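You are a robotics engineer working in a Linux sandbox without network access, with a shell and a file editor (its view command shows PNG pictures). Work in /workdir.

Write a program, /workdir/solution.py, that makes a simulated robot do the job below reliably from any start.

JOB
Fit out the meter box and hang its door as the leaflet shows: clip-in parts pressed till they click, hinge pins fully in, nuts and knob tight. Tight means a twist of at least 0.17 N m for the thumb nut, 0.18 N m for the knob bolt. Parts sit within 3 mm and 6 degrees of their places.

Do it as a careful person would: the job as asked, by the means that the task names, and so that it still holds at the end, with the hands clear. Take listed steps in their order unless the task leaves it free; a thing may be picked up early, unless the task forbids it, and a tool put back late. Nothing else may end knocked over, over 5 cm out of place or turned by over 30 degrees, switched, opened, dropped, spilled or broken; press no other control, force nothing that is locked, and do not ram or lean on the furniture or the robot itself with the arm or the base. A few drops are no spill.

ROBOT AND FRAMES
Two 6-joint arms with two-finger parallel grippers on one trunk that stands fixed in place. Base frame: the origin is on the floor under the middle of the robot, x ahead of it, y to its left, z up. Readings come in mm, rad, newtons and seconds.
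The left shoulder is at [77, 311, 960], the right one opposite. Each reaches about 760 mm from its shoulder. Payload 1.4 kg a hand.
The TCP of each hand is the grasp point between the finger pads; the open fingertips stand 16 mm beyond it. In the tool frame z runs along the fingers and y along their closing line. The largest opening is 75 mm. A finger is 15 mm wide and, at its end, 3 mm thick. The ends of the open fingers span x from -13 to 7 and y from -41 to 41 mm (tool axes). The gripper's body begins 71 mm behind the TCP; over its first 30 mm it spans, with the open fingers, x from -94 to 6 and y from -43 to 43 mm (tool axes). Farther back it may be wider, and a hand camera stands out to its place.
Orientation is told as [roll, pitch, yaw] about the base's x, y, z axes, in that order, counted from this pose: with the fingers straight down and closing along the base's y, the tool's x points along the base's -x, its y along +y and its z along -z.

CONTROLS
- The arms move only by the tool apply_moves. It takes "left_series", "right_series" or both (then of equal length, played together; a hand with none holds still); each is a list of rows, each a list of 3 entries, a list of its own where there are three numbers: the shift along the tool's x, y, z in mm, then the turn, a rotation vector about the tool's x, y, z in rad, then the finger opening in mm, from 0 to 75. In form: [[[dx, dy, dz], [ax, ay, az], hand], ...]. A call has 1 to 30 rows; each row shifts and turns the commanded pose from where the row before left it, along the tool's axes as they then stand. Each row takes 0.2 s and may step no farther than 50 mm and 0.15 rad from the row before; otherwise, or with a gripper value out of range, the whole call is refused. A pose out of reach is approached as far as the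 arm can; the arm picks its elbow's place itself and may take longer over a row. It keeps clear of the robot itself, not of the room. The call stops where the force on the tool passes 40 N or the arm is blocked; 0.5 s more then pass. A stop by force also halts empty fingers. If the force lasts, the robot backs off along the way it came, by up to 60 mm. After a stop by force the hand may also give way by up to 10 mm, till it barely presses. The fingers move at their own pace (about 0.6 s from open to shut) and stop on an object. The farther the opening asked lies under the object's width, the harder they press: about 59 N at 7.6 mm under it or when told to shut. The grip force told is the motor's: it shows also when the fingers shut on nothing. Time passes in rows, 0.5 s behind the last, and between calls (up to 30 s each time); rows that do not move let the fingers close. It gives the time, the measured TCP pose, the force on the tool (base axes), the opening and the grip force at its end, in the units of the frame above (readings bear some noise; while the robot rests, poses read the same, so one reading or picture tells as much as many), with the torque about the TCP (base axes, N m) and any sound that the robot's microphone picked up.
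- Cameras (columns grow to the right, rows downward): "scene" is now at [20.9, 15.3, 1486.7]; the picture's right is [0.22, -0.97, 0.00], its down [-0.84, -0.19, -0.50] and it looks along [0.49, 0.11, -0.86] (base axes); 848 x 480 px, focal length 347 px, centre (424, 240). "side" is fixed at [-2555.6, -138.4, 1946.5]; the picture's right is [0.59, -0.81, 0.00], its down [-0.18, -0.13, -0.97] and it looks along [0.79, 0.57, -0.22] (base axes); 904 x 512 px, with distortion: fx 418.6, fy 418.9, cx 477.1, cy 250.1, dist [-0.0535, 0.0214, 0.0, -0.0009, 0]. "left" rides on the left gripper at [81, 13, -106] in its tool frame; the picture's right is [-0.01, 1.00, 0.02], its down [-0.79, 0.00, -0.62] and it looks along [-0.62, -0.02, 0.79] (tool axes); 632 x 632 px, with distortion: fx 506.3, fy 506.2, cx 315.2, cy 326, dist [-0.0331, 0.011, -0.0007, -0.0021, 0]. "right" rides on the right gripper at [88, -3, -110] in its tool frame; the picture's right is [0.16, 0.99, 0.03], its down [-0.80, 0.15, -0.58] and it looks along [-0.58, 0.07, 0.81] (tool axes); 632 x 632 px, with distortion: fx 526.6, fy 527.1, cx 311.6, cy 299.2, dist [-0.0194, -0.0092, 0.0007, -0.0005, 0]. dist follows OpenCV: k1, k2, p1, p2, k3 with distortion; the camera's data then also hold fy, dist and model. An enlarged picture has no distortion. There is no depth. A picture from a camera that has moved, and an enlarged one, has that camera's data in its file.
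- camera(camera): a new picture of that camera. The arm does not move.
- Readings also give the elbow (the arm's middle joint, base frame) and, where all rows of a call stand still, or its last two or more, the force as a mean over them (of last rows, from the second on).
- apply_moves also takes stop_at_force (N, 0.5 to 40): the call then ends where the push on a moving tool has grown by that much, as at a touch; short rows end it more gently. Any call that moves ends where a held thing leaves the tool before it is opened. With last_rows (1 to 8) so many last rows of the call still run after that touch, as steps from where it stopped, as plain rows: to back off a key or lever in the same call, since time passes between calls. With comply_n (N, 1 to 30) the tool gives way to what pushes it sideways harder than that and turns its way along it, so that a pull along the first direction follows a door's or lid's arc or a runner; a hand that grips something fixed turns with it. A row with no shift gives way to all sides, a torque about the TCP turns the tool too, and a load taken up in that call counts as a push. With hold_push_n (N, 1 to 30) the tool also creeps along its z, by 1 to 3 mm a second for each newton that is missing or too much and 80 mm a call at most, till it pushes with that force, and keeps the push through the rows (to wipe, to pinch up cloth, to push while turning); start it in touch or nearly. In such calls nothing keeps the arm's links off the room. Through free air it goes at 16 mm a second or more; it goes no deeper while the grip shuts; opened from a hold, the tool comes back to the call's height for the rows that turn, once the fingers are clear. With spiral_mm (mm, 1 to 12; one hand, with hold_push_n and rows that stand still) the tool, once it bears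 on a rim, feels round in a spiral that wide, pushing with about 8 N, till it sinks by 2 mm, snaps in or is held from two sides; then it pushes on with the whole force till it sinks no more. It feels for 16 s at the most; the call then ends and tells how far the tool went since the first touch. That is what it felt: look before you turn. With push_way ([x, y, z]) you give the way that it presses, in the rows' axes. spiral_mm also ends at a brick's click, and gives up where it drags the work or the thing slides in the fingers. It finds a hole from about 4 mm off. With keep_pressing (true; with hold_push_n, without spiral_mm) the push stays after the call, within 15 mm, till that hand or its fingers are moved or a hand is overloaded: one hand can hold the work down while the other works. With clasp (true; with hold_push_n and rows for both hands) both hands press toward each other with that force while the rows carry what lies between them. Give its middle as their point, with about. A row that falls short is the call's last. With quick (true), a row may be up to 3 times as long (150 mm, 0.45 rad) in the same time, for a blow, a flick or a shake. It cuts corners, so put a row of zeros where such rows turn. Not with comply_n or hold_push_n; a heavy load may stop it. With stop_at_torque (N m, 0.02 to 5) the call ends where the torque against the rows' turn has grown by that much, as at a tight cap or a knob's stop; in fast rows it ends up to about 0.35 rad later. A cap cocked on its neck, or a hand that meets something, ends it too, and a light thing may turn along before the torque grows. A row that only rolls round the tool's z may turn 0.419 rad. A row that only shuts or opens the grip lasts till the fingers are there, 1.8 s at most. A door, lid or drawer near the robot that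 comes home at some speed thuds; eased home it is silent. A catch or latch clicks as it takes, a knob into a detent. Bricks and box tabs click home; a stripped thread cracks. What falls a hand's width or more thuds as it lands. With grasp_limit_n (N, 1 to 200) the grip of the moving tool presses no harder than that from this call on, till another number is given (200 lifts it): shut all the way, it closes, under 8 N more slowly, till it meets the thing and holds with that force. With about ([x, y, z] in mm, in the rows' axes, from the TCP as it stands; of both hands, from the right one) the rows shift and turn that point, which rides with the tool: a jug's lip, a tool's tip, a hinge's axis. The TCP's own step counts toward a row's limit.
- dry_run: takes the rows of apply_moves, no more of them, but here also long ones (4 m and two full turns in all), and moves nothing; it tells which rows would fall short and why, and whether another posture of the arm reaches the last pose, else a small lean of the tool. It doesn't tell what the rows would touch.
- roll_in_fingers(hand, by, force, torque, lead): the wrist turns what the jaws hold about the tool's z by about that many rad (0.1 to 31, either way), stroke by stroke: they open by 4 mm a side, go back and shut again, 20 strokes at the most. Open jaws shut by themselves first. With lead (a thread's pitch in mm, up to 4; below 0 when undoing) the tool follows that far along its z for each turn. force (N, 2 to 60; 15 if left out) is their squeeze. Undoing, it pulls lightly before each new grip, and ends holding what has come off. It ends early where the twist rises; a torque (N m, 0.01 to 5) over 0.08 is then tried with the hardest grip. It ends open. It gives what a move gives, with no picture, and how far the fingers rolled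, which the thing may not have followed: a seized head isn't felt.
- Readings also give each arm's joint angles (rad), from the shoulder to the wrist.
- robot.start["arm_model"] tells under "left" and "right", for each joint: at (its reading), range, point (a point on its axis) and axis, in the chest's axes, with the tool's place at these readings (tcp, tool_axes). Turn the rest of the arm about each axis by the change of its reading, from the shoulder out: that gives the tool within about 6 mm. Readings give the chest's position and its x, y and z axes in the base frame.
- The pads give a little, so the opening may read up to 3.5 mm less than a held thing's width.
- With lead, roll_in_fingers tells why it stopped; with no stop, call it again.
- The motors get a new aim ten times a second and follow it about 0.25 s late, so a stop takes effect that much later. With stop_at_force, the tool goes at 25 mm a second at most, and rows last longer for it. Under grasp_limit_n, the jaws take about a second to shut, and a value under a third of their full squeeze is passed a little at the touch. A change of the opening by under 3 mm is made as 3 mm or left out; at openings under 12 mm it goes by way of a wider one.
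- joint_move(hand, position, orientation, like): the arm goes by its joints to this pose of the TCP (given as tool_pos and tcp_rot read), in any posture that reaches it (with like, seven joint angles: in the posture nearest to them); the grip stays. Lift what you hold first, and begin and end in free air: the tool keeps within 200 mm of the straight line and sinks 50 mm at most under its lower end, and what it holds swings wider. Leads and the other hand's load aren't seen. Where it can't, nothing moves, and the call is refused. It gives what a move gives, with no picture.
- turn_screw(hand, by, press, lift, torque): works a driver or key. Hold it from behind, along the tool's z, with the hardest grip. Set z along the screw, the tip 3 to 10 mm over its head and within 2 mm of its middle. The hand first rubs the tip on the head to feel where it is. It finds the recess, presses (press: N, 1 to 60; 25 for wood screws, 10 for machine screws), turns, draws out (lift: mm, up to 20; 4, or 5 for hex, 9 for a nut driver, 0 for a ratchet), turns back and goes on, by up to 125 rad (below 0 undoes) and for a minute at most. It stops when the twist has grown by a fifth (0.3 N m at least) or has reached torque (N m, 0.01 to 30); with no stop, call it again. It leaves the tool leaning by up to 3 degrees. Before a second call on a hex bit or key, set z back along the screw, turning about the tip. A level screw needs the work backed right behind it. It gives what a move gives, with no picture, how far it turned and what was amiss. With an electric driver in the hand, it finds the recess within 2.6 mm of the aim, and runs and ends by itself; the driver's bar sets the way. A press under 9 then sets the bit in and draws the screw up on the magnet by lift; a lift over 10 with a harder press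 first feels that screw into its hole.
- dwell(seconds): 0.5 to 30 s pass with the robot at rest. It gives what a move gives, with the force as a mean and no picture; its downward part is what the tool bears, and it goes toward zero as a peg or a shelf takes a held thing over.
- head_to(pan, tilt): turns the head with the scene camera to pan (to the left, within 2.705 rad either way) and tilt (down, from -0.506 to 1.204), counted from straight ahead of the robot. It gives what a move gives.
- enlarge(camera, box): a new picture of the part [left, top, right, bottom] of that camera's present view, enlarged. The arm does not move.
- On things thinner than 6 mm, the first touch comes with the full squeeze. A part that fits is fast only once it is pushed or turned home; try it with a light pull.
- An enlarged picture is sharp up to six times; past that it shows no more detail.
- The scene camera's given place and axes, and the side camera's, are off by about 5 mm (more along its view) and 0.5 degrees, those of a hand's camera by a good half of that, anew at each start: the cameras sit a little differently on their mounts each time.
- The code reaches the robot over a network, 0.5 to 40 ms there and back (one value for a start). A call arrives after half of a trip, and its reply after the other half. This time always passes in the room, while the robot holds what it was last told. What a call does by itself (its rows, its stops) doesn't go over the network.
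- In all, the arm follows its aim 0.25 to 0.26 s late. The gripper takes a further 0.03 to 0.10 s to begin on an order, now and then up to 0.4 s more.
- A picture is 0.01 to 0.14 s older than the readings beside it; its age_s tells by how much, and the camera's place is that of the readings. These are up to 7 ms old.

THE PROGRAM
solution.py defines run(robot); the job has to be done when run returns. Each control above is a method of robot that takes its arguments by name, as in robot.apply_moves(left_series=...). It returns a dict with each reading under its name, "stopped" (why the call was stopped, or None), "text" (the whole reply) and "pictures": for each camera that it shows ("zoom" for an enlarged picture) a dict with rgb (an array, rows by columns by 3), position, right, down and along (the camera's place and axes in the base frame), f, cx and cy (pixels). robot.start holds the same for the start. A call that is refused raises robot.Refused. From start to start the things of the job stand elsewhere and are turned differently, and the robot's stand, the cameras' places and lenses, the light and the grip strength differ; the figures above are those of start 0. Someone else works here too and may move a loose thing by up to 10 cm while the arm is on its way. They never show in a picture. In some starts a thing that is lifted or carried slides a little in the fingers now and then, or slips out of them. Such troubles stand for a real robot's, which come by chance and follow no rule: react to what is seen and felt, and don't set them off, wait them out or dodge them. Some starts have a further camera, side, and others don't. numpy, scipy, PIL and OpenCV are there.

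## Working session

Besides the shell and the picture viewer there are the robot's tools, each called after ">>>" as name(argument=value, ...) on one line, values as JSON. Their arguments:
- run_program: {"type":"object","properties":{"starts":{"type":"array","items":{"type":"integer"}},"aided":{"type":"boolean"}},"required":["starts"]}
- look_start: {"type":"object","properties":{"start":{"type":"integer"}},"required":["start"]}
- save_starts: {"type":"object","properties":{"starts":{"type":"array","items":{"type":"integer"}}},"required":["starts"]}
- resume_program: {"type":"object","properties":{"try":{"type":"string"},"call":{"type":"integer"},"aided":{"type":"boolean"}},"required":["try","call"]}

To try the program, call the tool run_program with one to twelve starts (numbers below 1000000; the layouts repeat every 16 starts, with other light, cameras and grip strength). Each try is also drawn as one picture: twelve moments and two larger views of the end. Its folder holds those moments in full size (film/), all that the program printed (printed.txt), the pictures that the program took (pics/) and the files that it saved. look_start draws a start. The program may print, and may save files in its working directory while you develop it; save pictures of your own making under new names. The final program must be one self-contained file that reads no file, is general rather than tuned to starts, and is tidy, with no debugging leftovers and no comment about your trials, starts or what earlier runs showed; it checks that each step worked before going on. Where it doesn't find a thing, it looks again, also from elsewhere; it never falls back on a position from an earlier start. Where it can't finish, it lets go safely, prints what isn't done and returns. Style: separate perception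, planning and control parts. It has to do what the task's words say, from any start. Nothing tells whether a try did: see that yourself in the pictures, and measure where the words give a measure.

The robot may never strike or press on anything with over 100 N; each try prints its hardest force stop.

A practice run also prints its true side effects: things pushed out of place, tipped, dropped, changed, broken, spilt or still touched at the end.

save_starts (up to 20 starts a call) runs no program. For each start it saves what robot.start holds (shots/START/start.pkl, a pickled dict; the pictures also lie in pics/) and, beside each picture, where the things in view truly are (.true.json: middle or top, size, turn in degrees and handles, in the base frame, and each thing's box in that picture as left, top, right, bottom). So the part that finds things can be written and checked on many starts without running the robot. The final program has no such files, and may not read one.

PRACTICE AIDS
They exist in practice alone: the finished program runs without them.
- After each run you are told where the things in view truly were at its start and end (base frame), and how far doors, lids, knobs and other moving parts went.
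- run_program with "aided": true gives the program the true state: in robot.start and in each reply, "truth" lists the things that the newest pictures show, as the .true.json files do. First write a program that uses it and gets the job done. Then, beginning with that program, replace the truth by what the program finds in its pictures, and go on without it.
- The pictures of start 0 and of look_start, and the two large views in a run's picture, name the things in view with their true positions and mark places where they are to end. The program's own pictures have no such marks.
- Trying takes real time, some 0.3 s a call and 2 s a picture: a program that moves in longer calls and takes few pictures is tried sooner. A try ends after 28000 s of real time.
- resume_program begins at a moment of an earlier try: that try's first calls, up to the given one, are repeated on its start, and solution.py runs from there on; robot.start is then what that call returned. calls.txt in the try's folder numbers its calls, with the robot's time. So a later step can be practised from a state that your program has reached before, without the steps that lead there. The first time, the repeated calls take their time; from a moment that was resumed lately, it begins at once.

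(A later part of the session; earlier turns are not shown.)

```bash
cd /workdir && cat src/f_world.py src/g_planning.py
```

```text
# ======================================================================================
# Perception, part 4: the state of the bench.
# ======================================================================================

HEAD_PAN, HEAD_TILT, TILE = 0.08, 0.92, np.array([159, 90])
KIT = ((DOOR, 1), (FUSE_BOARD, 1), (METER, 1), (WINDOW, 1), (KNOB, 1), (SWITCH, 1), (COVER, 1), (CARRIER, 3), (LINK, 1),
       (CABLE_GROMMET, 2), (EARTH_GROMMET, 1), (NUT, 2), (PIN, 2))


class Trouble(Exception):
    """Something was not found, or an action did not come out as it should."""


class Part:
    """One part of the kit: where it is (None while that is not known) and whether it has been fitted."""

    def __init__(self, kind, body=None):
        self.kind, self.body, self.fitted, self.failed_grasps = kind, body, False, []


class World:
    """Keeps track of the box on its board and of the parts, by the head's and the hands' cameras."""

    def __init__(self, robot):
        self.robot, self.parts, self.home, self.greys = robot, [], None, {}
        start = robot.start
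        self.calibration = Calibration({
            hand: inverse(pose_from_reading(start[hand + "_tool_pos"], start[hand + "_tcp_rot"]))
            @ camera_pose(start["pictures"][hand]) for hand in HANDS})

    @property
    def box(self):
        return self.calibration.box

    @property
    def jig(self):
        box = self.box
        return [box, Body(BOARD, box.pose, box.scale), Body(RACK_SHAPE, box.pose, box.scale)]

    def bodies(self, *without):
        return self.jig + [part.body for part in self.parts if part.body and part not in without]

    def relief(self, *without):
        return bench_relief(self.home, self.bodies(*without))

    def whole_view(self):
        return View(self.robot.camera(camera="scene")["pictures"]["scene"])

    def scene_view(self, points):
        """A sharp view from the head of the region round some points."""
        pixels = self.overview.project(points)
        low, high = np.clip([pixels.min(0) - 6, pixels.max(0) + 6], 0, self.overview.size)
        counts = np.maximum(np.ceil((high - low) / (TILE - 1)), 1).astype(int)
        first = np.clip((low + high - counts * (TILE - 1)) / 2, 0, None).astype(int)
        corners = [np.minimum(first + index * (TILE - 1), self.overview.size - TILE) for index in np.ndindex(*counts)]
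        tiles = [self.robot.enlarge(camera="scene", box=[*c.tolist(), *(c + TILE).tolist()]) for c in corners]
        return View(stitch([tile["pictures"]["zoom"] for tile in tiles]), self.calibration.mount("scene"))

    def hand_view(self, arm):
        picture = self.robot.camera(camera=arm.hand)["pictures"][arm.hand]
        arm.note_pose(camera_pose(picture) @ inverse(self.calibration.mounts[arm.hand]))
        view = View(picture, arm.tool @ self.calibration.mount(arm.hand))
        view.blockers = [Body(gripper_shape(round(arm.width)), arm.tool)] + ([arm.held] if arm.part else [])
        return view

    def find_box(self):
        """Turns the head to the bench and finds the box."""
        for pan, tilt in ((0, 0), (0.12, -0.05), (-0.12, 0.05)):
            self.robot.head_to(pan=HEAD_PAN + pan, tilt=HEAD_TILT + tilt)
            view = self.overview = self.whole_view()
            self.calibration.mounts["scene"] = view.pose
            places = itertools.product(range(450, 771, 80), range(-240, 321, 80), range(-105, -74, 5))
            hits = [slide(view, Body(BOX, pose((x, y, 765), rot(Z * yaw * DEG)), 0.96), 14) for x, y, yaw in places]
            self.calibration.box = max(hits, key=lambda hit: hit[0])[1]
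            sharp, motion, middle = self.scene_view(self.jig[1].corners), np.eye(4), self.box.middle
            for picture, across, along, lean, turn, count in (
                    (view, 4, 40, 0.01, 0.05, 1), (view, 2, 15, 0.012, 0.012, 3),
                    (sharp.reduced(2), 1.5, 5, 0.008, 0.004, 3), (sharp, 2, 2, 0.004, 0.004, 3)):
                doubt = spread([across, across, along], 0, frame(Y, middle - view.eye)) + spread(0, [lean, lean, turn])
                fit = align([picture], [body.at(motion @ body.pose) for body in self.jig[:count]], doubt, limit=1200)
                motion = fit.motion @ motion
            if fit.score > 0.3:
                fit = Fit(pose_twist(motion, middle), middle, fit.score, fit.information, fit.samples)
                return self.calibration.learn(self._among_jig("scene"), sharp, fit, spread(0.3, 0.001))
        raise Trouble("the box was not found")

    def _among_jig(self, camera, arm=None):
        """A function that gives a camera's pose among the jig's bodies as they now stand, by the filter's state."""
        then = self.box

        def place():
            now, eye = self.box, (arm.tool if arm else np.eye(4)) @ self.calibration.mount(camera)
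            return then.place(pose(now.local(eye[:3, 3]), now.pose[:3, :3].T @ eye[:3, :3]))

        return place

    def sight_fingers(self, arm, view):
        """Learns from the empty fingers' outline how the camera sits on the hand."""
        view = copy.copy(view)
        view.pose, view.blockers = self.calibration.mount(arm.hand), []
        return self.calibration.observe(lambda: self.calibration.mount(arm.hand), view,
                                        [Body(gripper_shape(round(arm.width, 1)), np.eye(4))], np.zeros(3),
                                        spread(0.3, 0.01), 0.35)

    def sight(self, arm, view, pivot, least=0.3):
        """Learns from the things in a hand's view where the hand is. Tells whether they were recognised."""
        self.calibration.forget_trim(arm.hand)
        camera = self._among_jig(arm.hand, arm)
        view.move_to(camera())
        firm, loose = self._firm_and_loose()
        return self.calibration.observe(camera, view, firm, pivot, spread(0.15, 0.001), least, loose).score >= least

    def sight_part(self, view, part):
        """Corrects a lying part's place, but not its height, from a hand's view. Tells whether it was there."""
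        body, near = part.body, [other for other in self.bodies(part) if other.distance(part.body.middle) < 200]
        turn = min(3.0 / body.radius, 0.1)
        fit = align([view], [body], spread([3.0, 3.0, 1.5], [0.3 * turn, 0.3 * turn, turn]), None, near, 200)
        if fit.score > part.kind.least_score:
            ray = apply(fit.motion, body.middle) - view.eye
            part.body = body.at(shifted(fit.motion @ body.pose, -ray * fit.twist[2] / ray[2]))
        return fit.score > part.kind.least_score

    def sight_depth(self, view, part, axis=Z):
        """Corrects how deep a part sits in its seat. Tells whether it is seen there, or None if the seat is hidden."""
        doubt = spread([0.4, 0.4, 2.5], [0.005, 0.005, 0.15 if part.kind.round else 0.005], frame(X + Y, axis))
        fit = align([view], [part.body], doubt, None, self.bodies(part))
        if fit.samples < 25:
            return None
        if fit.score > part.kind.least_score:
            part.body = part.body.at(shifted(part.body.pose, axis * (fit.twist[:3] @ axis)))
        return fit.score > part.kind.least_score

    def sight_load(self, arm, view, doubt=2.0):
        """Corrects how a part sits in the fingers. Tells whether the view, as far as it shows the part, agrees."""
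        tool, held = arm.tool, arm.held
        view = copy.copy(view)
        view.blockers = view.blockers[:1]
        turn = min(doubt / held.radius, 0.12)
        across = spread([doubt, 0.6, 0.15 * doubt ** 2], 0, frame(tool[:3, 1], held.middle - view.eye))
        fit = align([view], [held], across + spread(0, [0.012, max(turn, 0.04), 0.012], tool),
                    apply(tool, (0, 0, 8)), self.bodies(), 200)
        if fit.score > arm.part.kind.least_score and fit.samples > 40:
            arm.load = held.at(inverse(tool) @ fit.motion @ held.pose)
        return fit.score > arm.part.kind.least_score or fit.samples <= 40

    def take_stock(self):
        """Fixes the box's place as known and finds all the parts."""
        self.calibration.settle("box", "scene")
        box = self.home = self.box
        self.overview.pose = self.calibration.mount("scene")
        self.parts = [Part(kind) for kind, count in KIT for _ in range(count)]
        for part, place in zip((part for part in self.parts if part.kind in (KNOB, PIN)), (KNOB_IN_RACK, *PINS_IN_RACK)):
            part.body = Body(part.kind.shape, box.place(place), box.scale)
        self.survey()

    def move_jig(self, motion):
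        """Notes that the board has slid, with all that is on it."""
        self.calibration.box = self.box.at(motion @ self.box.pose)
        for part in self.parts:
            part.body = part.body and part.body.at(motion @ part.body.pose)

    def track_jig(self, doubt=3.0):
        """Finds from the head how far the board has slid. Gives the view."""
        view = self.scene_view(self.jig[1].corners if doubt > 5 else self.box.corners)
        firm, loose = self._firm_and_loose()
        level = spread([doubt, doubt, 0], [0, 0, doubt / 250])
        fit = align_widely(view, firm, level, self.box.middle, loose) if doubt > 5 else None
        if fit and fit.score > 0.25:
            self.move_jig(twist_pose(fit.twist * [1, 1, 0, 0, 0, 1], fit.pivot))
            (firm, loose), level = self._firm_and_loose(), level * 2 / doubt
        fit = align([view], firm, level, self.box.middle, loose, limit=1200)
        if fit.score < 0.25:
            raise Trouble("the box is not seen where it should be")
        self.move_jig(fit.motion)
        return view

    def _firm_and_loose(self):
        return (self.jig + [part.body for part in self.parts if part.body and part.fitted],
                [part.body for part in self.parts if part.body and not part.fitted])

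    def finder(self, view, camera):
        return Finder(view, self.box, self.home, self.greys[camera])

    def note_grey(self, view, camera):
        """Notes, from a view of the empty box, how steel looks to a camera."""
        pixels = view.project(self.box.world(np.random.default_rng(0).uniform(BOX.low, BOX.high, (400, 3))))
        seen = view.shows(pixels)
        for body in view.blockers:
            seen &= ~body.hides(view.at_height(pixels, self.box.pose[2, 3]), view.eye)
        if camera not in self.greys and seen.sum() > 100:
            self.greys[camera] = np.median(view.rgb[tuple(pixels[seen, ::-1].astype(int).T)], axis=0)

    def survey(self):
        """Looks over the whole bench for the parts whose place is not known, or that have left it."""
        area = rectangle(2 * BENCH_HALF, (BENCH_FRONT - 10, BOARD_Y[1] + 70), BOARD_TOP)
        view = self.scene_view(np.vstack([self.box.world(area), self.home.world(area)]))
        self.note_grey(view, "scene")
        finder = self.finder(view, "scene")
        for part in self.parts:
            if part.body and not part.fitted and not finder.confirms(part.body, self.bodies(part)):
                part.body = None
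        self.find_missing(finder)

    def find_missing(self, finder, strictness=0.93):
        for kind in dict.fromkeys(part.kind for part in self.parts if not part.body):
            missing = [part for part in self.parts if part.kind is kind and not part.body]
            ground = self.relief(*(part for part in self.parts if not (part.fitted or part.kind.large)))
            for part, guess in zip(missing, finder.find(kind, len(missing), self.bodies(), ground)):
                if guess.score > strictness * kind.least_score:
                    part.body = guess.body


# ======================================================================================
# Planning: grasps, places to set a part down between grasps, and ways through the air.
# ======================================================================================

HOVER, STROKE_STEP, STROKE_PLAY = 28.0, 7.5 * DEG, 12.0
PARKED = {"left": pose((190, 470, 1000), rot(Z * 30 * DEG) @ TOOL_DOWN),
          "right": pose((190, -400, 1000), rot(Z * -15 * DEG) @ TOOL_DOWN)}
WORKING_DISTANCE, LONGEST_PULL = 470.0, 150.0
Grasp = collections.namedtuple("Grasp", "hand tool width")
Transfer = collections.namedtuple("Transfer", "grasp place final")


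def touches(body, tool, balls, shifts):
    """For each shift of the tool, whether the balls that ride on it touch a body."""
    return (body.distance(apply(tool, balls[:, :3]) + np.asarray(shifts)[:, None]) <= balls[:, 3]).any(1)


@functools.lru_cache(maxsize=None)
def grasp_table(kind, scale):
    """All sound grasps on a kind: the tool's poses in the part's frame, the widths and how poorly each holds.

    The same list is repeated for each turn that leaves the part alike.
    """
    body, rows, sides = Body(kind.shape, np.eye(4), scale), [], (1,) if len(kind.alike) > 1 else (1, -1)
    grid = np.array(list(itertools.product(np.linspace(-0.45, 0.45, 10), repeat=2)))
    for hold in kind.holds:
        along, height, width = cross(hold.across, Z), hold.z[1] - hold.z[0], hold.width * scale
        middle = np.array([*hold.at, np.mean(hold.z)]) * scale
        face = middle + grid @ np.array([along * min(hold.length, 30), Z * height]) * scale
        balls = gripper_balls(round(width + 2))
        for angle, side, depth in itertools.product(np.arange(-172.5, 181, 7.5) * DEG, sides, (0, 2, 4, 6.5, 10)):
            rotation = frame(side * hold.across, math.sin(angle) * along - math.cos(angle) * Z)
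            tool = pose(middle - rotation @ (0, 0, FINGERTIP - depth), rotation)
            x, _, z = apply(inverse(tool), face).T
            on_pad = (z < FINGERTIP) & (z > -5) & (x < FINGER_FRONT) & (x > -6 - 0.5 * (FINGERTIP - z))
            area = on_pad.mean() * min(hold.length, 30) * height
            if area > 25 and not touches(body, tool, balls, [0 * Z])[0]:
                cramped = sum(touches(body, tool, balls, miss * np.array([X, -X, Z]) @ rotation.T).any() for miss in (1.5, 3))
                rows.append((tool, width, 2.5 * (cramped + ramp(area, min(0.95 * hold.length * height, 150), 25))))
    tools, widths, flaws = map(np.array, zip(*rows))
    return (kind.alike[:, None] @ tools).reshape(-1, 4, 4), *np.tile([widths, flaws], len(kind.alike))


def lifted(tools, height, axis=Z):
    tools = np.array(tools)
    tools[..., :3, 3] += height * axis
    return tools


def way_out(tool):
    """The steepest way up that runs along the fingers' pads."""
    return unit(Z - tool[2, 1] * tool[:3, 1])


def pressing_pose(body, tool, opening):
    """From a grasp on a body, the pose in which the fingertips stand on its top, and the point where they do."""
    axis = body.pose[:3, 2]
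    edge = np.clip(-60 * axis @ tool[:3, 0], -FINGER_FRONT, FINGER_FRONT), 0, FINGERTIP
    along = unit(cross(tool[:3, 1], axis))
    tool = shifted(tool, along * ((body.pose[:3, 3] - apply(tool, edge)) @ along))
    shifts = np.arange(45, -1, -0.25)[:, None] * axis
    tool = shifted(tool, shifts[touches(body, tool, gripper_balls(round(opening)), shifts).argmax()])
< truncated lines 277-301 >
...world(load.shape.points[thin_out(len(load.shape.points), 200)])
        return np.vstack([balls, np.column_stack([points, np.zeros(len(points))])])

    def clearance(self, tools, balls, steps=(-2, 0, 1, 2, 3, 5)):
        """For each tool pose, how far the balls keep from the relief (up to the last step), and from the bounds."""
        points = (balls[:, :3] @ np.swapaxes(tools[:, :3, :3], 1, 2) + tools[:, None, :3, 3]).astype(np.float32)
        cells, free = self.relief.cells(points), np.full(points.shape[:2], -999.0, np.float32)
        over = points[..., 2] - balls[:, 3].astype(np.float32) - np.float32(self.relief.bench)
        for step in steps:
            margins = np.abs(np.subtract.outer(balls[:, 3] + step, self.MARGINS)).argmin(1)
            for number in np.unique(margins):
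                some = np.flatnonzero(margins == number)
                heights = self.relief.grown(self.MARGINS[number]).ravel()[cells[:, some]]
                free[:, some] = np.maximum(free[:, some], np.minimum(over[:, some] - heights / np.float32(10), step))
        return np.column_stack([free.min(1), (room_within(self.home, points) - balls[:, 3]).min(1)])

    def blindness(self, hand, tools, target):
        """For each tool pose, from 0 to 1, how badly the hand's camera sees a point."""
        eyes = tools[:, :3, :3] @ self.cameras[hand] + tools[:, :3, 3]
        rays = target + np.linspace(0.08, 0.9, 50)[:, None, None] * (eyes - target)
        hidden = ramp((self.relief.height(rays, 1) - rays[..., 2]).max(0), -2, 4)
        return np.maximum(hidden, ramp(unit(eyes - target)[:, 2], 0.45, 0.1))

    def route(self, hand, start, goal, opening, load=None):
        """Joint waypoints from one posture to another, by the lowest way that keeps clear."""
        balls, steps = self.balls(hand, opening, load), (0, 3, 6, 12)
        ends = np.array([forward(hand, start), forward(hand, goal)])
        at_ends = self.clearance(ends, balls, steps)
        best, least = None, math.inf
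        for corners in self._detours(hand, start, goal, ends):
            tools = np.array([forward(hand, a + (b - a) * share) for a, b in zip(corners, corners[1:])
                              for share in np.linspace(0, 1, 2 + int(sweep(b - a) / 14))])
            away = np.linalg.norm(tools[:, None, :3, 3] - ends[:, :3, 3], axis=2)
            needed = np.minimum((at_ends - 2.5 + 0.15 * np.maximum(away - 60, 0)[..., None]).min(1), 11)
            lack = float((needed - self.clearance(tools, balls, steps)).max())
            if lack < least:
                best, least = corners, lack
            if lack <= 0:
                break
        return best if least < 8 else None

    def _detours(self, hand, start, goal, ends):
        yield [start, goal]
        for rise, back in sorted(itertools.product((0, 20, 45, 75, 110, 150), (0, 50, 110)), key=sum):
            height = ends[:, 2, 3].max() + rise
            ups = [reachable_near(hand, lifted(end, (height - end[2, 3]) * share)) for end in ends for share in (0.5, 1)]
            backs = [reachable_near(hand, shifted(forward(hand, up), -back * X)) for up in ups[1::2] if back]
            yield [start, ups[0], ups[1], *backs, ups[3], ups[2], goal]


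def sweep(turns):
    """About how far (mm) the gripper's outermost points go with these turns of the joints."""
    return norm(turns * [500, 450, 300, 220, 180, 200])


def reachable_near(hand, tool):
    """Joints for a tool pose, leaning the tool outward about its TCP if it is out of reach."""
    side = cross(unit((tool[:3, 3] - ARM_BASE[hand]) * [1, 1, 0]), Z)
    leans = np.arange(0, 0.7, 0.02)
    joints, margins = solve_joints(hand, [turned(tool, lean * side, tool[:3, 3]) for lean in leans])
    return np.clip(joints[np.argmax(np.minimum(margins, 0.1) - 0.05 * leans)], JOINT_LOW + 0.05, JOINT_HIGH - 0.05)


def nearest_pose(hand, joints, tools, space, opening):
    """Which of some tool poses is in reach, keeps clear of things and is nearest to a posture."""
    postures, margins = solve_joints(hand, tools)
    costs = np.array([sweep(posture - joints) for posture in postures]) + 2e4 * np.maximum(0.16 - margins, 0)
    costs += 1e3 * ramp(tools[:, 2, 2], -0.5, 0)
    some = np.argsort(costs)[:200]
    free = space.clearance(tools[some], space.balls(hand, opening)).min(1)
    return some[np.argmin(costs[some] + 400 * np.maximum(2 - free, 0))]


class Planner:
    """Finds the cheapest chain of picks and puts that takes a part from where it lies to one of some places."""

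    PICK_COST = 4.0

    def __init__(self, kind, scale, space, offsets, failed=()):
        self.tools, self.widths, flaws = grasp_table(kind, scale)
        self.space, self.offsets, self.middle, self.folds = space, offsets, kind.shape.middle * scale, len(kind.alike)
        self.flaws = flaws + np.random.default_rng(len(failed)).uniform(0, len(failed), (2, len(flaws)))
        for grasp in failed:
            unlike = (((self.tools[:, 2] - grasp.tool[2]) / [0.3, 0.3, 0.3, 4]) ** 2).sum(1)
            self.flaws[HANDS.index(grasp.hand)] += 2 * np.exp(-unlike) * (self.widths == grasp.width)

    def _reach_costs(self, place, approach):
        """For each hand and grasp, the cost of the postures at a place and at the start of the approach to it."""
        tools = place @ self.tools
        costs = np.full((2, len(tools)), np.inf)
        some = np.flatnonzero(tools[:, 2, 2] < -0.1)
        lean = np.arccos(-tools[some, 2, 2].clip(-1, 1))
        lean = lean ** 2 + 3 * ramp(lean, 0.95, 1.45)
        for number, hand in enumerate(HANDS):
            if norm(place[:2, 3] - ARM_BASE[hand][:2]) < 820:
                there, before = solve_joints(hand, [tools[some], lifted(tools[some], 1, approach)], self.offsets[hand])[1]
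                margin = np.minimum(there, before + 0.02)
                costs[number, some] = np.where(margin > 0.09, 2 * ramp(margin, 0.25, 0.09) + lean, np.inf)
        return costs

    def _crowding_costs(self, place, costs, spare):
        """Adds the costs of coming close to things, with the fingers opened by `spare`, and of a poor view."""
        for (number, hand), width in itertools.product(enumerate(HANDS), np.unique(self.widths)):
            some = np.flatnonzero(np.isfinite(costs[number]) & (self.widths == width))
            balls = self.space.balls(hand, min(width + spare, 75))
            if len(some):
                costs[number, some], before = np.inf, costs[number].copy()
                some = some[self.space.clearance(place @ self.tools[some], balls[::-5], (0,)).min(1) >= 0]
                free = self.space.clearance(place @ self.tools[some], balls).min(1)
                blind = self.space.blindness(hand, lifted(place @ self.tools[some], 15), apply(place, self.middle) + 5 * Z)
                costs[number, some] = before[some] + np.where(free > 0, 4 * ramp(free, 4.5, 0) ** 2, np.inf) + 6 * blind
        return costs

    def first_transfer(self, start, goals, stops, approach):
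        """The first pick and put of the best chain, or None.

        `stops` are places where the part may be set down; the goals are come at from a shift of `approach`.
        """
        places, approaches = [start, *goals, *stops], [HOVER * Z] + [approach] * len(goals) + [HOVER * Z] * len(stops)
        costs = np.array([self._reach_costs(*pair) for pair in zip(places, approaches)]) + self.flaws / 2
        tilts = np.abs((np.array(places)[:, None, 2, :3] * self.tools[:, :3, 1]).sum(-1))
        costs[0] += np.where(tilts[0] < 0.65, 6 * tilts[0] ** 2, np.inf)
        costs[1 + len(goals):] += np.where(tilts[1 + len(goals):, None] < 0.1, 0, np.inf)
        by_turn, checked = costs.reshape(len(places), 2, self.folds, -1), set()
        while True:
            chain = self._cheapest_chain(by_turn.min(2).reshape(len(places), -1), len(goals))
            if not chain:
                return None
            fresh = {0, *(place for _, place in chain)} - checked
            if not fresh:
                number, index = divmod(chain[0][0], by_turn.shape[3])
                pick, put = self.tools[index::by_turn.shape[3]][by_turn[[0, chain[0][1]], number, :, index].argmin(1)]
                grasp = Grasp(HANDS[number], pick, self.widths[index])
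                return Transfer(grasp, places[chain[0][1]] @ put @ inverse(pick), len(chain) == 1)
            for place in fresh:
                self._crowding_costs(places[place], costs[place], 5 if 0 < place <= len(goals) else 7)
            checked |= fresh

    def _cheapest_chain(self, costs, goal_count):
        """Pairs of grasp and place that lead from place 0 to a goal."""
        to_go = np.full(len(costs), np.inf)
        to_go[1:1 + goal_count] = 0
        stages = []
        for _ in range(4):
            onward = costs + to_go[:, None]
            totals = costs + onward.min(0) + self.PICK_COST
            to_go = totals.min(1)
            stages.append((to_go[0], totals.argmin(1), onward))
            to_go[0] = np.inf
            if min(stage[0] for stage in stages) < to_go.min() + self.PICK_COST:
                break
        length = int(np.argmin([stage[0] for stage in stages]))
        chain, place = [], 0
        for _, grasps, onward in stages[length::-1] if np.isfinite(stages[length][0]) else []:
            chain.append((grasps[place], int(onward[:, grasps[place]].argmin())))
            place = chain[-1][1]
        return chain


def turning_stroke(kind, scale, place, space, offsets):
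    """The best hand, and its tool's poses through one clockwise stroke, to turn a part about its upright axis."""
    tools, widths, flaws = grasp_table(kind, scale)
    some = (tools[:, 0, 1] > 0.999) & (tools[:, 2, 2] < -0.6) & (flaws < flaws.min() + 1.2)
    count = round(2 * math.pi / STROKE_STEP)
    turns = place @ np.array([pose(rotation=rot(-Z * k * STROKE_STEP)) for k in range(count)])
    best, most = None, -math.inf
    for hand, (tool, flaw) in itertools.product(HANDS, zip(tools[some], flaws[some])):
        poses = turns @ tool
        good = solve_joints(hand, [poses, lifted(poses, 15)], offsets[hand])[1].min(0) > 0.13
        if good.sum() > 4:
            good[good] = space.clearance(poses[good], space.balls(hand, widths[0] + STROKE_PLAY)).min(1) > 0.9
            lengths = [min(np.argmin(np.append(np.roll(good, -first), False)), 25) for first in range(count)]
            first = int(np.argmax(lengths))
            merit = math.log(lengths[first] + 1) - 0.7 * flaw - 2.0 * math.acos(max(-tool[2, 2], 0) - 1e-9)
            if lengths[first] > 4 and merit > most:
                best, most = (hand, np.roll(poses, -first, 0)[:lengths[first]], widths[0]), merit
    return best


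def resting_places(kind, box, relief, near):
    """Ways to set a part down on free spots of the board: before each arm, between them and near a point."""
    top = box.world((0, 0, BOARD_TOP))[2]
    flat = np.abs(relief.bench + relief.grown(0) / 10 - top) < 1
    room = cv2.distanceTransform(flat.astype(np.uint8), cv2.DIST_L2, 3)[::4, ::4]
    spots = np.moveaxis(np.indices(room.shape), 0, -1) * 4 + relief.CORNER
    radius = kind.shape.radius * box.scale
    places = []
    for wish in ((450, 250), (430, 0), (450, -250), near[:2]):
        cost = np.linalg.norm(spots - wish, axis=2) - 6 * np.minimum(room, radius + 30) + 1e4 * (room < radius + 4)
        best = np.unravel_index(cost.argmin(), cost.shape)
        for rest, yaw in itertools.product(kind.stands if cost[best] < 5e3 else [], np.arange(0, 360, 30)):
            if rest[2, 2] > 0.9 and yaw * len(kind.alike) >= 360:
                continue
            body = Body(kind.shape, pose(rotation=rot(Z * yaw * DEG) @ rest), box.scale)
            places.append(shifted(body.pose, np.append(spots[best] - body.middle[:2], top - body.corners[:, 2].min())))
    return places


def wide_resting_places(kind, box, home, relief):
    """Ways to lay the fuse board or the door down so that it lies firm: on the board, or across the box's rim."""
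    corners = kind.shape.pieces[0].corners[:4] * box.scale
    outline = np.vstack([np.linspace(a, b, int(norm(b - a) / 3)) for a, b in zip(corners, np.roll(corners, -1, 0))])
    inside = np.vstack([outline[::4] * share for share in np.linspace(0.1, 1, 10)])
    spots = np.array(list(itertools.product(range(350, 651, 30), range(-450, 541, 30), [0])))
    places = []
    for yaw, level in itertools.product(np.arange(0, 180, 15) * DEG + yaw_of(box.pose), (BOARD_TOP, RIM)):
        turn, height = rot(Z * yaw), box.world((0, 0, level))[2]
        tops = relief.height(spots[:, None] + inside @ turn.T, 8).max(1)
        for spot in spots[np.abs(tops - height) < 1]:
            rim = spot + outline @ turn.T
            feet = rim[relief.height(rim, 1) > height - 1, :2].astype(np.float32)
            if len(feet) > 2 and cv2.pointPolygonTest(cv2.convexHull(feet), spot[:2].tolist(), True) > 22:
                if room_within(home, rim + height * Z).min() > 5:
                    places += [pose(spot + height * Z, turn @ rot(Z * half)) for half in (0, math.pi)]
    return places


def wall_pose(hand, box, x, distance, offset):
    """A pose in which the shut fingers hook behind the box's front wall, or (to go back) point at its face."""
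    if distance < 0:
        spot, finger, leans = box.world((x, -100.4, RIM)), (FINGER_FRONT, 0, -9), np.arange(0.1, 0.9, 0.03)
        outward = unit((spot - ARM_BASE[hand]) * [1, 1, 0])
    else:
        spot, finger, leans = box.world((x, -102, 30)), (-6, 0, FINGERTIP), np.arange(0.9, 1.1, 0.03)
        outward = unit(unit((spot - ARM_BASE[hand]) * [1, 1, 0]) + 2 * box.pose[:3, 1])
    turns = [frame(-box.pose[:3, 0], math.sin(lean) * outward - math.cos(lean) * Z) for lean in leans]
    tools = [pose(spot - turn @ finger, turn) for turn in turns]
    margins = np.min([solve_joints(hand, [shifted(tool, shift) for tool in tools], offset)[1]
                      for shift in (0 * Z, 20 * Z, distance * box.pose[:3, 1])], 0)
    return tools[np.argmax(np.minimum(margins, 0.14) - 0.01 * leans)]


def viewing_postures(hand, mount, box, count):
    """Postures, as unlike as can be, from which a hand's camera sees the box from a safe height."""
    random, tools = np.random.default_rng(0), []
    for _ in range(2500):
        rotation = rot(Z * random.uniform(-1.9, 1.9)) @ rot(np.append(random.uniform(-0.6, 0.6, 2), 0)) @ TOOL_DOWN
        sight = rotation @ apply(mount, (0, -30, random.uniform(270, 400)))
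        tools.append(pose(box.world((*random.uniform(-40, 40, 2), 20)) - sight, rotation))
    joints, margins = solve_joints(hand, tools)
    joints = joints[(margins > 0.22) & (np.array(tools)[:, 2, 3] > box.world((0, 0, RIM))[2] + 85)]
    chosen = [joints[np.argmin(np.linalg.norm(joints - np.median(joints, 0), axis=1))]]
    while len(chosen) < count:
        chosen.append(joints[np.argmax(np.linalg.norm((joints[:, None] - chosen) * [2, 2, 1, 1, 1, 0.5], axis=2).min(1))])
    return chosen
```

```bash
cd /workdir && cat src/h_control.py src/i_handling.py
```

```text
# ======================================================================================
# Control, part 1: moving the soft arms.  Each joint acts as a spring with friction, so the
# commanded pose is set ahead of the wanted one by what friction, load and push will take.
# ======================================================================================

STIFFNESS = np.array([80e3, 80e3, 80e3, 10e3, 10e3, 10e3])
Waypoint = collections.namedtuple("Waypoint", "joints torques")


def friction(joints):
    return np.array([0.28, 0.52 + 0.62 * abs(math.sin(joints[1])), 0.35, 0.35, 0.42, 0.34]) * DEG


def eased(count):
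    """Shares of a way, one for each row, that start and end gently."""
    t = np.arange(1, count + 1) / count
    return t - 0.85 * np.sin(2 * math.pi * t) / (2 * math.pi)


def hitch(reply):
    """Why a call was stopped or fell short, if it did."""
    return reply["stopped"] or next((line for line in reply["text"].splitlines() if "out of reach" in line), None)


class Arm:
    def __init__(self, robot, hand, calibration):
        self.robot, self.hand, self.calibration = robot, hand, calibration
        self.command, self.in_step, self.sounds = None, False, ""
        self.note(robot.start)
        self.opening = min(self.width, 75.0)
        self.target, self.torques, self.heading = self.joints, np.zeros(6), np.zeros(6)
        self.part, self.load, self.weight, self.grip = None, None, 0.0, 0.0

    def note(self, reply):
        """Takes this arm's readings from a reply; after a stop the commanded pose is no longer known exactly."""
        read = pose_from_reading(reply[self.hand + "_tool_pos"], reply[self.hand + "_tcp_rot"])
        if self.command is None or hitch(reply):
            self.command, self.in_step = read, False
        self.note_pose(read)
        self.width, self.twist = reply[self.hand + "_gripper_width"], reply[self.hand + "_wrist_torque"][2]
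        self.sounds += "".join(line for line in reply["text"].splitlines() if "heard" in line)

    def note_pose(self, read):
        reading, aim = solve_joints(self.hand, [read, self.command])[0]
        self.posture = Posture(reading, np.clip((aim - reading) / friction(reading), -1, 1))

    @property
    def joints(self):
        return self.posture.reading + self.calibration.error(self.hand, self.posture)

    @property
    def tool(self):
        return forward(self.hand, self.joints)

    @property
    def held(self):
        return self.load.at(self.tool @ self.load.pose)

    def take(self, part, place):
        """Notes that a part now rides in the fingers, at a pose in the tool's frame."""
        self.weight, self.grip, self.sounds = part.kind.weight * part.body.scale ** 3, self.width, ""
        self.part, self.load, part.body = part, part.body.at(place), None

    def drop(self):
        part, self.part, self.load, self.weight = self.part, None, None, 0.0
        self.target, self.torques = self.joints, np.zeros(6)
        return part

    def solve(self, tool):
        return solve_joints(self.hand, tool, self.calibration[self.hand, "offset"])

    def get_in_step(self, command=None):
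        """Makes the commanded pose a known one again. The hand has to be in free air."""
        self.command = self.command if command is None else command
        reply = self.robot.joint_move(hand=self.hand, position=self.command[:3, 3].tolist(),
                                      orientation=angles_of(self.command))
        self.in_step = True
        self.note(reply)
        self.target = self.joints

    def burden(self, joints):
        """The torques that it takes to bear the load."""
        if not self.part:
            return 0.0
        lever = forward(self.hand, joints)[:3, :3] @ self.load.middle
        return self.weight * np.concatenate([Z, cross(lever, Z)]) @ jacobian(self.hand, joints)

    def rows(self, waypoints):
        """The rows of apply_moves that lead through the waypoints."""
        rows, reached, heading = [], self.joints, self.posture.strain
        error, last = reached - self.posture.reading, solve_joints(self.hand, self.command)[0]
        for joints, torques in waypoints:
            moving = np.abs(joints - reached) > 0.05 * DEG
            heading, reached = np.where(moving, np.sign(joints - reached), heading), np.where(moving, joints, reached)
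            lead = heading * friction(joints) + (torques + self.burden(joints)) / STIFFNESS
            error = self.calibration.error(self.hand, Posture(joints - error, np.clip(lead / friction(joints), -1, 1)))
            aim = np.clip(joints - error + lead, JOINT_LOW + 0.02, JOINT_HIGH - 0.02)
            aim[2] = max(aim[2], FOREARM_BEND + LEAST_BEND)
            distance, angle = gap(self.command, forward(self.hand, aim))
            count = 1 + int(max(distance / 46, angle / 0.138))
            for step in range(1, count + 1):
                change = inverse(self.command) @ forward(self.hand, last + (aim - last) * step / count)
                shift, turn = change[:3, 3].round(1), rotvec(change).round(3)
                rows.append([shift.tolist(), turn.tolist(), self.opening])
                self.command = self.command @ pose(shift, rot(turn))
            last, self.target, self.torques, self.heading = aim, joints, torques, heading
        return rows

    def waypoint(self, tool, force=(0, 0, 0), at=None, moment=(0, 0, 0)):
        """The tool at a pose, exerting a force (at a point; else at the TCP) and a moment."""
        joints, margin = self.solve(tool)
        if margin < 0:
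            raise Trouble("a pose is out of reach")
        lever = np.zeros(3) if at is None else at - tool[:3, 3]
        return Waypoint(joints, np.concatenate([force, moment + cross(lever, force)]) @ jacobian(self.hand, joints))

    def line(self, goal, *push, speed=40.0, start=None):
        """Waypoints straight to a tool pose, building up a push on the way (see `waypoint`)."""
        start, end = start or Waypoint(self.target, self.torques), self.waypoint(goal, *push)
        first = forward(self.hand, start.joints)
        distance, angle = gap(first, goal)
        strain = np.abs((end.torques - start.torques) / STIFFNESS).max()
        shares = eased(min(2 + int(max(distance, 150 * angle, 200 * strain) / (0.2 * speed)), 26))
        joints = self.solve([blend(first, goal, share) for share in shares])[0]
        return [Waypoint(q, start.torques + share * (end.torques - start.torques)) for q, share in zip(joints, shares)]

    def arc(self, tool, about, angle, force=(0, 0, 0)):
        """Waypoints that turn the tool about an upright axis, exerting a force there."""
        shares = eased(2 + int(abs(angle) / 0.2))
        return [self.waypoint(turned(tool, share * angle * Z, about), force, about) for share in shares]

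    def follow(self, path):
        drive({self: path + path[-1:]})

    def glide(self, goal, *push, **options):
        self.follow(self.line(goal, *push, **options))

    def home_in(self, goal, tolerance, back=Z):
        """Goes to a pose. Each landing scatters, so one that is off is made anew from a little way back."""
        self.glide(goal, speed=25)
        for attempt in range(5):
            if gap(self.tool, goal)[0] > tolerance * (1 + 0.15 * attempt):
                path = self.line(shifted(goal, 9 * back))
                self.follow(path + self.line(goal, speed=15, start=path[-1]))

    def fly(self, corners):
        """Goes through joint postures at a steady pace."""
        lengths = np.cumsum([0] + [sweep(b - a) + 1e-6 for a, b in zip(corners, corners[1:])])
        marks = np.union1d(lengths[1:], lengths[-1] * eased(3 + int(lengths[-1] / (25 if self.weight > 1 else 36))))
        path = np.column_stack([np.interp(marks, lengths, column) for column in np.transpose(corners)])
        drive({self: [Waypoint(joints, np.zeros(6)) for joints in path]})

    def rise(self, height):
        self.fly([self.target, reachable_near(self.hand, lifted(self.tool, height))])

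    def set_fingers(self, opening, **options):
        self.opening = float(np.clip(opening, 0, 75))
        play({self: [[[0, 0, 0], [0, 0, 0], self.opening]] * 2}, **options)


def drive(paths, **options):
    """Takes one arm, or both together, through waypoints."""
    play({arm: arm.rows(path) for arm, path in paths.items()}, **options)


def play(series, **options):
    count = max(len(rows) for rows in series.values())
    series = {arm: rows + [[[0, 0, 0], [0, 0, 0], arm.opening]] * (count - len(rows)) for arm, rows in series.items()}
    for first in range(0, count, 30):
        robot = next(iter(series)).robot
        reply = robot.apply_moves(**{arm.hand + "_series": rows[first:first + 30] for arm, rows in series.items()}, **options)
        for arm in series:
            arm.note(reply)
            if hitch(reply):
                arm.target, arm.torques = arm.joints, np.zeros(6)
        if hitch(reply):
            raise Trouble(hitch(reply))


# ======================================================================================
# Control, part 2: picking parts up, carrying them and setting them down.
# ======================================================================================

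class Handler:
    """Moves parts about with one hand at a time, while the other one is parked."""

    def __init__(self, robot):
        self.robot, self.world = robot, World(robot)
        self.calibration = self.world.calibration
        self.arms = {hand: Arm(robot, hand, self.calibration) for hand in HANDS}
        self.latest_pick = None

    def get_bearings(self):
        """Finds the box, learns from views of it how each arm's readings err, and finds the parts."""
        world = self.world
        for hand, arm in self.arms.items():
            arm.get_in_step(PARKED[hand])
        world.find_box()
        for hand, arm in self.arms.items():
            arm.opening, seen = 30.0, 0
            for joints in viewing_postures(hand, self.calibration.mount(hand), world.box, 14):
                if seen < 7:
                    arm.fly([arm.joints, joints])
                    view = world.hand_view(arm)
                    if seen < 3:
                        world.sight_fingers(arm, view)
                    if world.sight(arm, view, world.box.middle, 0.38):
                        world.note_grey(view, hand)
                        seen += 1
            arm.fly([arm.joints, arm.solve(PARKED[hand])[0]])
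            if seen < 4:
                raise Trouble(f"the {hand} camera does not show the box")
        world.take_stock()

    @property
    def offsets(self):
        return {hand: self.calibration[hand, "offset"] for hand in HANDS}

    def space(self, *without):
        cameras = {hand: tuple(np.rint(self.calibration.mounts[hand][:3, 3])) for hand in HANDS}
        return Space(self.world.relief(*without), self.world.home, cameras)

    def travel(self, arm, tool):
        """Goes through the air to a pose, clear of what stands on the bench."""
        if not arm.in_step:
            arm.get_in_step()
        goal = reachable_near(arm.hand, tool)
        corners = self.space().route(arm.hand, arm.target, goal, max(arm.opening, arm.width), arm.load)
        if not corners:
            raise Trouble("there is no free way")
        arm.fly(corners)

    def park(self, *arms):
        for arm in arms or self.arms.values():
            if gap(arm.tool, PARKED[arm.hand])[0] > 60:
                self.travel(arm, PARKED[arm.hand])

    def call_up(self, hand):
        """Parks the other arm, and uses the free view that this gives to see whether the box has moved."""
        other = self.arms[HANDS[hand == "left"]]
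        if gap(other.tool, PARKED[other.hand])[0] > 60:
            self.park()
            self.world.track_jig()
        return self.arms[hand]

    def roomy_opening(self, arm, tool, width, space):
        """A wide opening for a grasp that still leaves the fingers room."""
        def merit(opening):
            return min(space.clearance(tool[None], space.balls(arm.hand, opening)).min(), 4.0) + 0.3 * opening

        return max((min(width + spare, 75) for spare in (5, 7, 9, 12, 16)), key=merit)

    def pick(self, part, grasp):
        """Looks at a part from close by, takes it and lifts it. Gives the arm."""
        world, arm, self.latest_pick = self.world, self.call_up(grasp.hand), (part, grasp)
        tool = part.body.pose @ grasp.tool
        arm.opening, up = self.roomy_opening(arm, tool, grasp.width, self.space(part)), way_out(tool)
        rise = max(part.body.corners[:, 2].max() + 12 - apply(tool, (0, 0, FINGERTIP))[2], 22)
        self.travel(arm, lifted(tool, rise, up))
        self.look_at(arm, part)
        tool = part.body.pose @ grasp.tool
        if gap(arm.tool, lifted(tool, rise, up))[0] > 2.5:
            arm.glide(lifted(tool, rise - 4, up))
        arm.home_in(tool, 1.6, up)
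        arm.set_fingers(0)
        if not -4.5 < arm.width - grasp.width < 3:
            raise Trouble(f"the fingers shut to {arm.width} mm on the {grasp.width:.1f} mm of the {part.kind.name}")
        arm.take(part, centred(inverse(arm.tool) @ part.body.pose, inverse(grasp.tool)))
        arm.glide(lifted(arm.tool, HOVER))
        if not world.sight_load(arm, world.hand_view(arm)):
            raise Trouble(f"the {part.kind.name} sits badly in the fingers")
        return arm

    def hover(self, arm, place, height, axis=Z):
        """Carries the load to over a place, and looks how hand and load stand."""
        self.travel(arm, lifted(place @ inverse(arm.load.pose), height, axis))
        self.check(arm, place)

    def check(self, arm, place):
        view = self.world.hand_view(arm)
        self.world.sight(arm, view, place[:3, 3])
        if not any(self.world.sight_load(arm, view, doubt) for doubt in (1.0, 4.0)):
            raise Trouble(f"the {arm.part.kind.name} has slipped in the fingers")

    def release(self, arm, place):
        """Lets go of the load at a place and draws back."""
        tool, held = arm.tool, arm.load.at(place)
        arm.set_fingers(self.roomy_opening(arm, tool, arm.width + 2, self.space()))
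        arm.drop().body = held
        arm.glide(lifted(tool, 15, way_out(tool)))
        arm.rise(max(held.corners[:, 2].max() + 14 - apply(arm.tool, (0, 0, FINGERTIP))[2], 8))

    def lower(self, arm, place):
        tool = place @ inverse(arm.load.pose)
        path = arm.line(tool)
        arm.follow(path + arm.line(tool, -(arm.weight + 0.8) * Z, place[:3, 3], start=path[-1]))
        self.release(arm, shifted(place, (arm.held.pose - place)[:3, 3] * [1, 1, 0]))

    def put(self, arm, place):
        part = arm.part
        self.hover(arm, place, HOVER)
        self.lower(arm, place)
        self.look_at(arm, part)

    def look_at(self, arm, part):
        view = self.world.hand_view(arm)
        self.world.sight(arm, view, part.body.middle)
        if not self.world.sight_part(view, part):
            part.body = None
            self.world.find_missing(self.world.finder(view, arm.hand), 1.35)
            raise Trouble(f"the {part.kind.name} is no longer where it was")

    def search(self):
        """Looks with the hands, into the box and over both ends of the board, for parts that the head doesn't see."""
        world = self.world
        for hand, side in (("left", 0), ("left", -1), ("right", 0), ("right", 1)):
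            spot = world.box.at(world.box.place(pose((300 * side, -70, 0))))
            for joints in viewing_postures(hand, self.calibration.mount(hand), spot, 4):
                if not all(part.body for part in world.parts):
                    arm = self.call_up(hand)
                    self.travel(arm, forward(hand, joints))
                    view = world.hand_view(arm)
                    world.sight(arm, view, spot.middle)
                    world.find_missing(world.finder(view, hand), 1.35)

    def stops(self, part, near):
        """The places where a part may be set down."""
        box, relief = self.world.box, self.space(part).relief
        if part.kind.large:
            return wide_resting_places(part.kind, box, self.world.home, relief)
        return resting_places(part.kind, box, relief, near)

    def get_clear(self, arm):
        """After trouble: eases off, sets down what the hand still holds and parks it."""
        if not arm.in_step:
            arm.get_in_step()
        if gap(arm.tool, PARKED[arm.hand])[0] < 60 and not arm.part:
            return
        arm.fly([arm.target, arm.joints])
        if arm.part and (arm.width < 0.5 * arm.grip or arm.part.fitted):
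            arm.drop()
        if not arm.part and arm.width > 3:
            arm.set_fingers(max(arm.opening, arm.width + 8))
        arm.rise(35)
        if arm.part:
            places = (np.array(self.stops(arm.part, arm.held.middle))[:, None] @ arm.part.kind.alike).reshape(-1, 4, 4)
            place = places[nearest_pose(arm.hand, arm.joints, places @ inverse(arm.load.pose), self.space(), arm.width + 8)]
            self.travel(arm, lifted(place @ inverse(arm.load.pose), HOVER))
            self.lower(arm, place)
        self.park(arm)

    def bring(self, part, goals, approach=HOVER * Z):
        """Takes a part in a grasp that suits one of some places, setting it down on the way if need be.

        The places are in the box's frame. Gives the arm and the place that it suits, in the room.
        """
        for _ in range(5):
            box = self.world.box
            planner = Planner(part.kind, box.scale, self.space(part), self.offsets, part.failed_grasps)
            transfer = planner.first_transfer(part.body.pose, box.pose @ goals, self.stops(part, part.body.middle), approach)
            if not transfer:
                break
            arm = self.pick(part, transfer.grasp)
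            place = self.world.box.pose @ inverse(box.pose) @ transfer.place
            if transfer.final:
                return arm, place
            self.put(arm, place)
        raise Trouble(f"no grasp takes the {part.kind.name} to its place")

    def strays(self):
        """The small parts that would not ride safely on the board: off it, on its very edge, or apt to roll or topple."""
        box = self.world.box

        def astray(part):
            (x, y, _), height = box.local(part.body.middle), box.local(part.body.corners)[:, 2].min() - BOARD_TOP
            unsteady = part.kind is KNOB or part.kind.round and abs(part.body.pose[2, 2]) < 0.9
            return height < -4 or y < BOARD_Y[0] + 5 or abs(x) > BOARD_X[1] - 5 or unsteady and height < 10

        return [part for part in self.world.parts if part.body and not (part.kind.large or part.fitted) and astray(part)]

    def put_on_board(self, part):
        places = resting_places(part.kind, self.world.box, self.space(part).relief, part.body.middle)
        upright = [place for place in places if place[2, 2] > 0.9]
        self.put(*self.bring(part, inverse(self.world.box.pose) @ (upright or places)))

    def slide_jig(self, offset):
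        """Slides the box on its board, with both hands on its front wall, to some way before its first place."""
        box, home, touches = self.world.box, self.world.home, {}
        spots = np.array([(-85, -101, 0), (85, -101, 0)])
        distances = (home.world(spots) - box.world(spots)) @ home.pose[:3, 1] - offset
        if abs(distances.mean()) < 15:
            return
        way, lengths = np.sign(distances.mean()) * home.pose[:3, 1], np.sign(distances.mean()) * distances
        self.park()
        for arm, x in zip(self.arms.values(), spots[:, 0]):
            arm.opening = 0.0
            touches[arm] = wall_pose(arm.hand, box, x, distances.mean(), self.calibration[arm.hand, "offset"])
            self.travel(arm, shifted(touches[arm], 35 * Z - 8 * way))
            self.world.sight(arm, self.world.hand_view(arm), touches[arm][:3, 3])
            arm.glide(shifted(touches[arm], -7 * way))
        gone, forces = 0.0, np.full(2, 3.0)
        try:
            while gone < lengths.mean() - 5 and forces.max() < 26:
                aims = lengths * min((gone + 8) / lengths.mean(), 1)
                drive({arm: arm.line(shifted(touches[arm], aim * way), force * way, speed=15)
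                       for arm, aim, force in zip(touches, aims, forces)})
                reached = np.array([(arm.tool - touch)[:3, 3] @ way for arm, touch in touches.items()]) - 0.2 * forces
                gone, forces = max(reached.mean(), 0), np.maximum(forces + np.clip(0.2 * (aims - reached), -1.5, 1.5), 2)
        finally:
            drive({arm: arm.line(shifted(arm.tool, -10 * way)) for arm in touches})
            self.world.move_jig(pose(gone * way))
            for arm in touches:
                arm.rise(40)
            self.park()
            self.world.track_jig(10.0)


def centred(found, planned):
    """Where a part comes to sit in the tool's frame, once the closing fingers have squared and centred it."""
    middle = apply(found @ inverse(planned), (0, 0, 10))
    square = turned(found, rotvec(swing(found[:3, :3] @ planned[1, :3], Y)), middle)
    return shifted(square, -middle[1] * Y)
```

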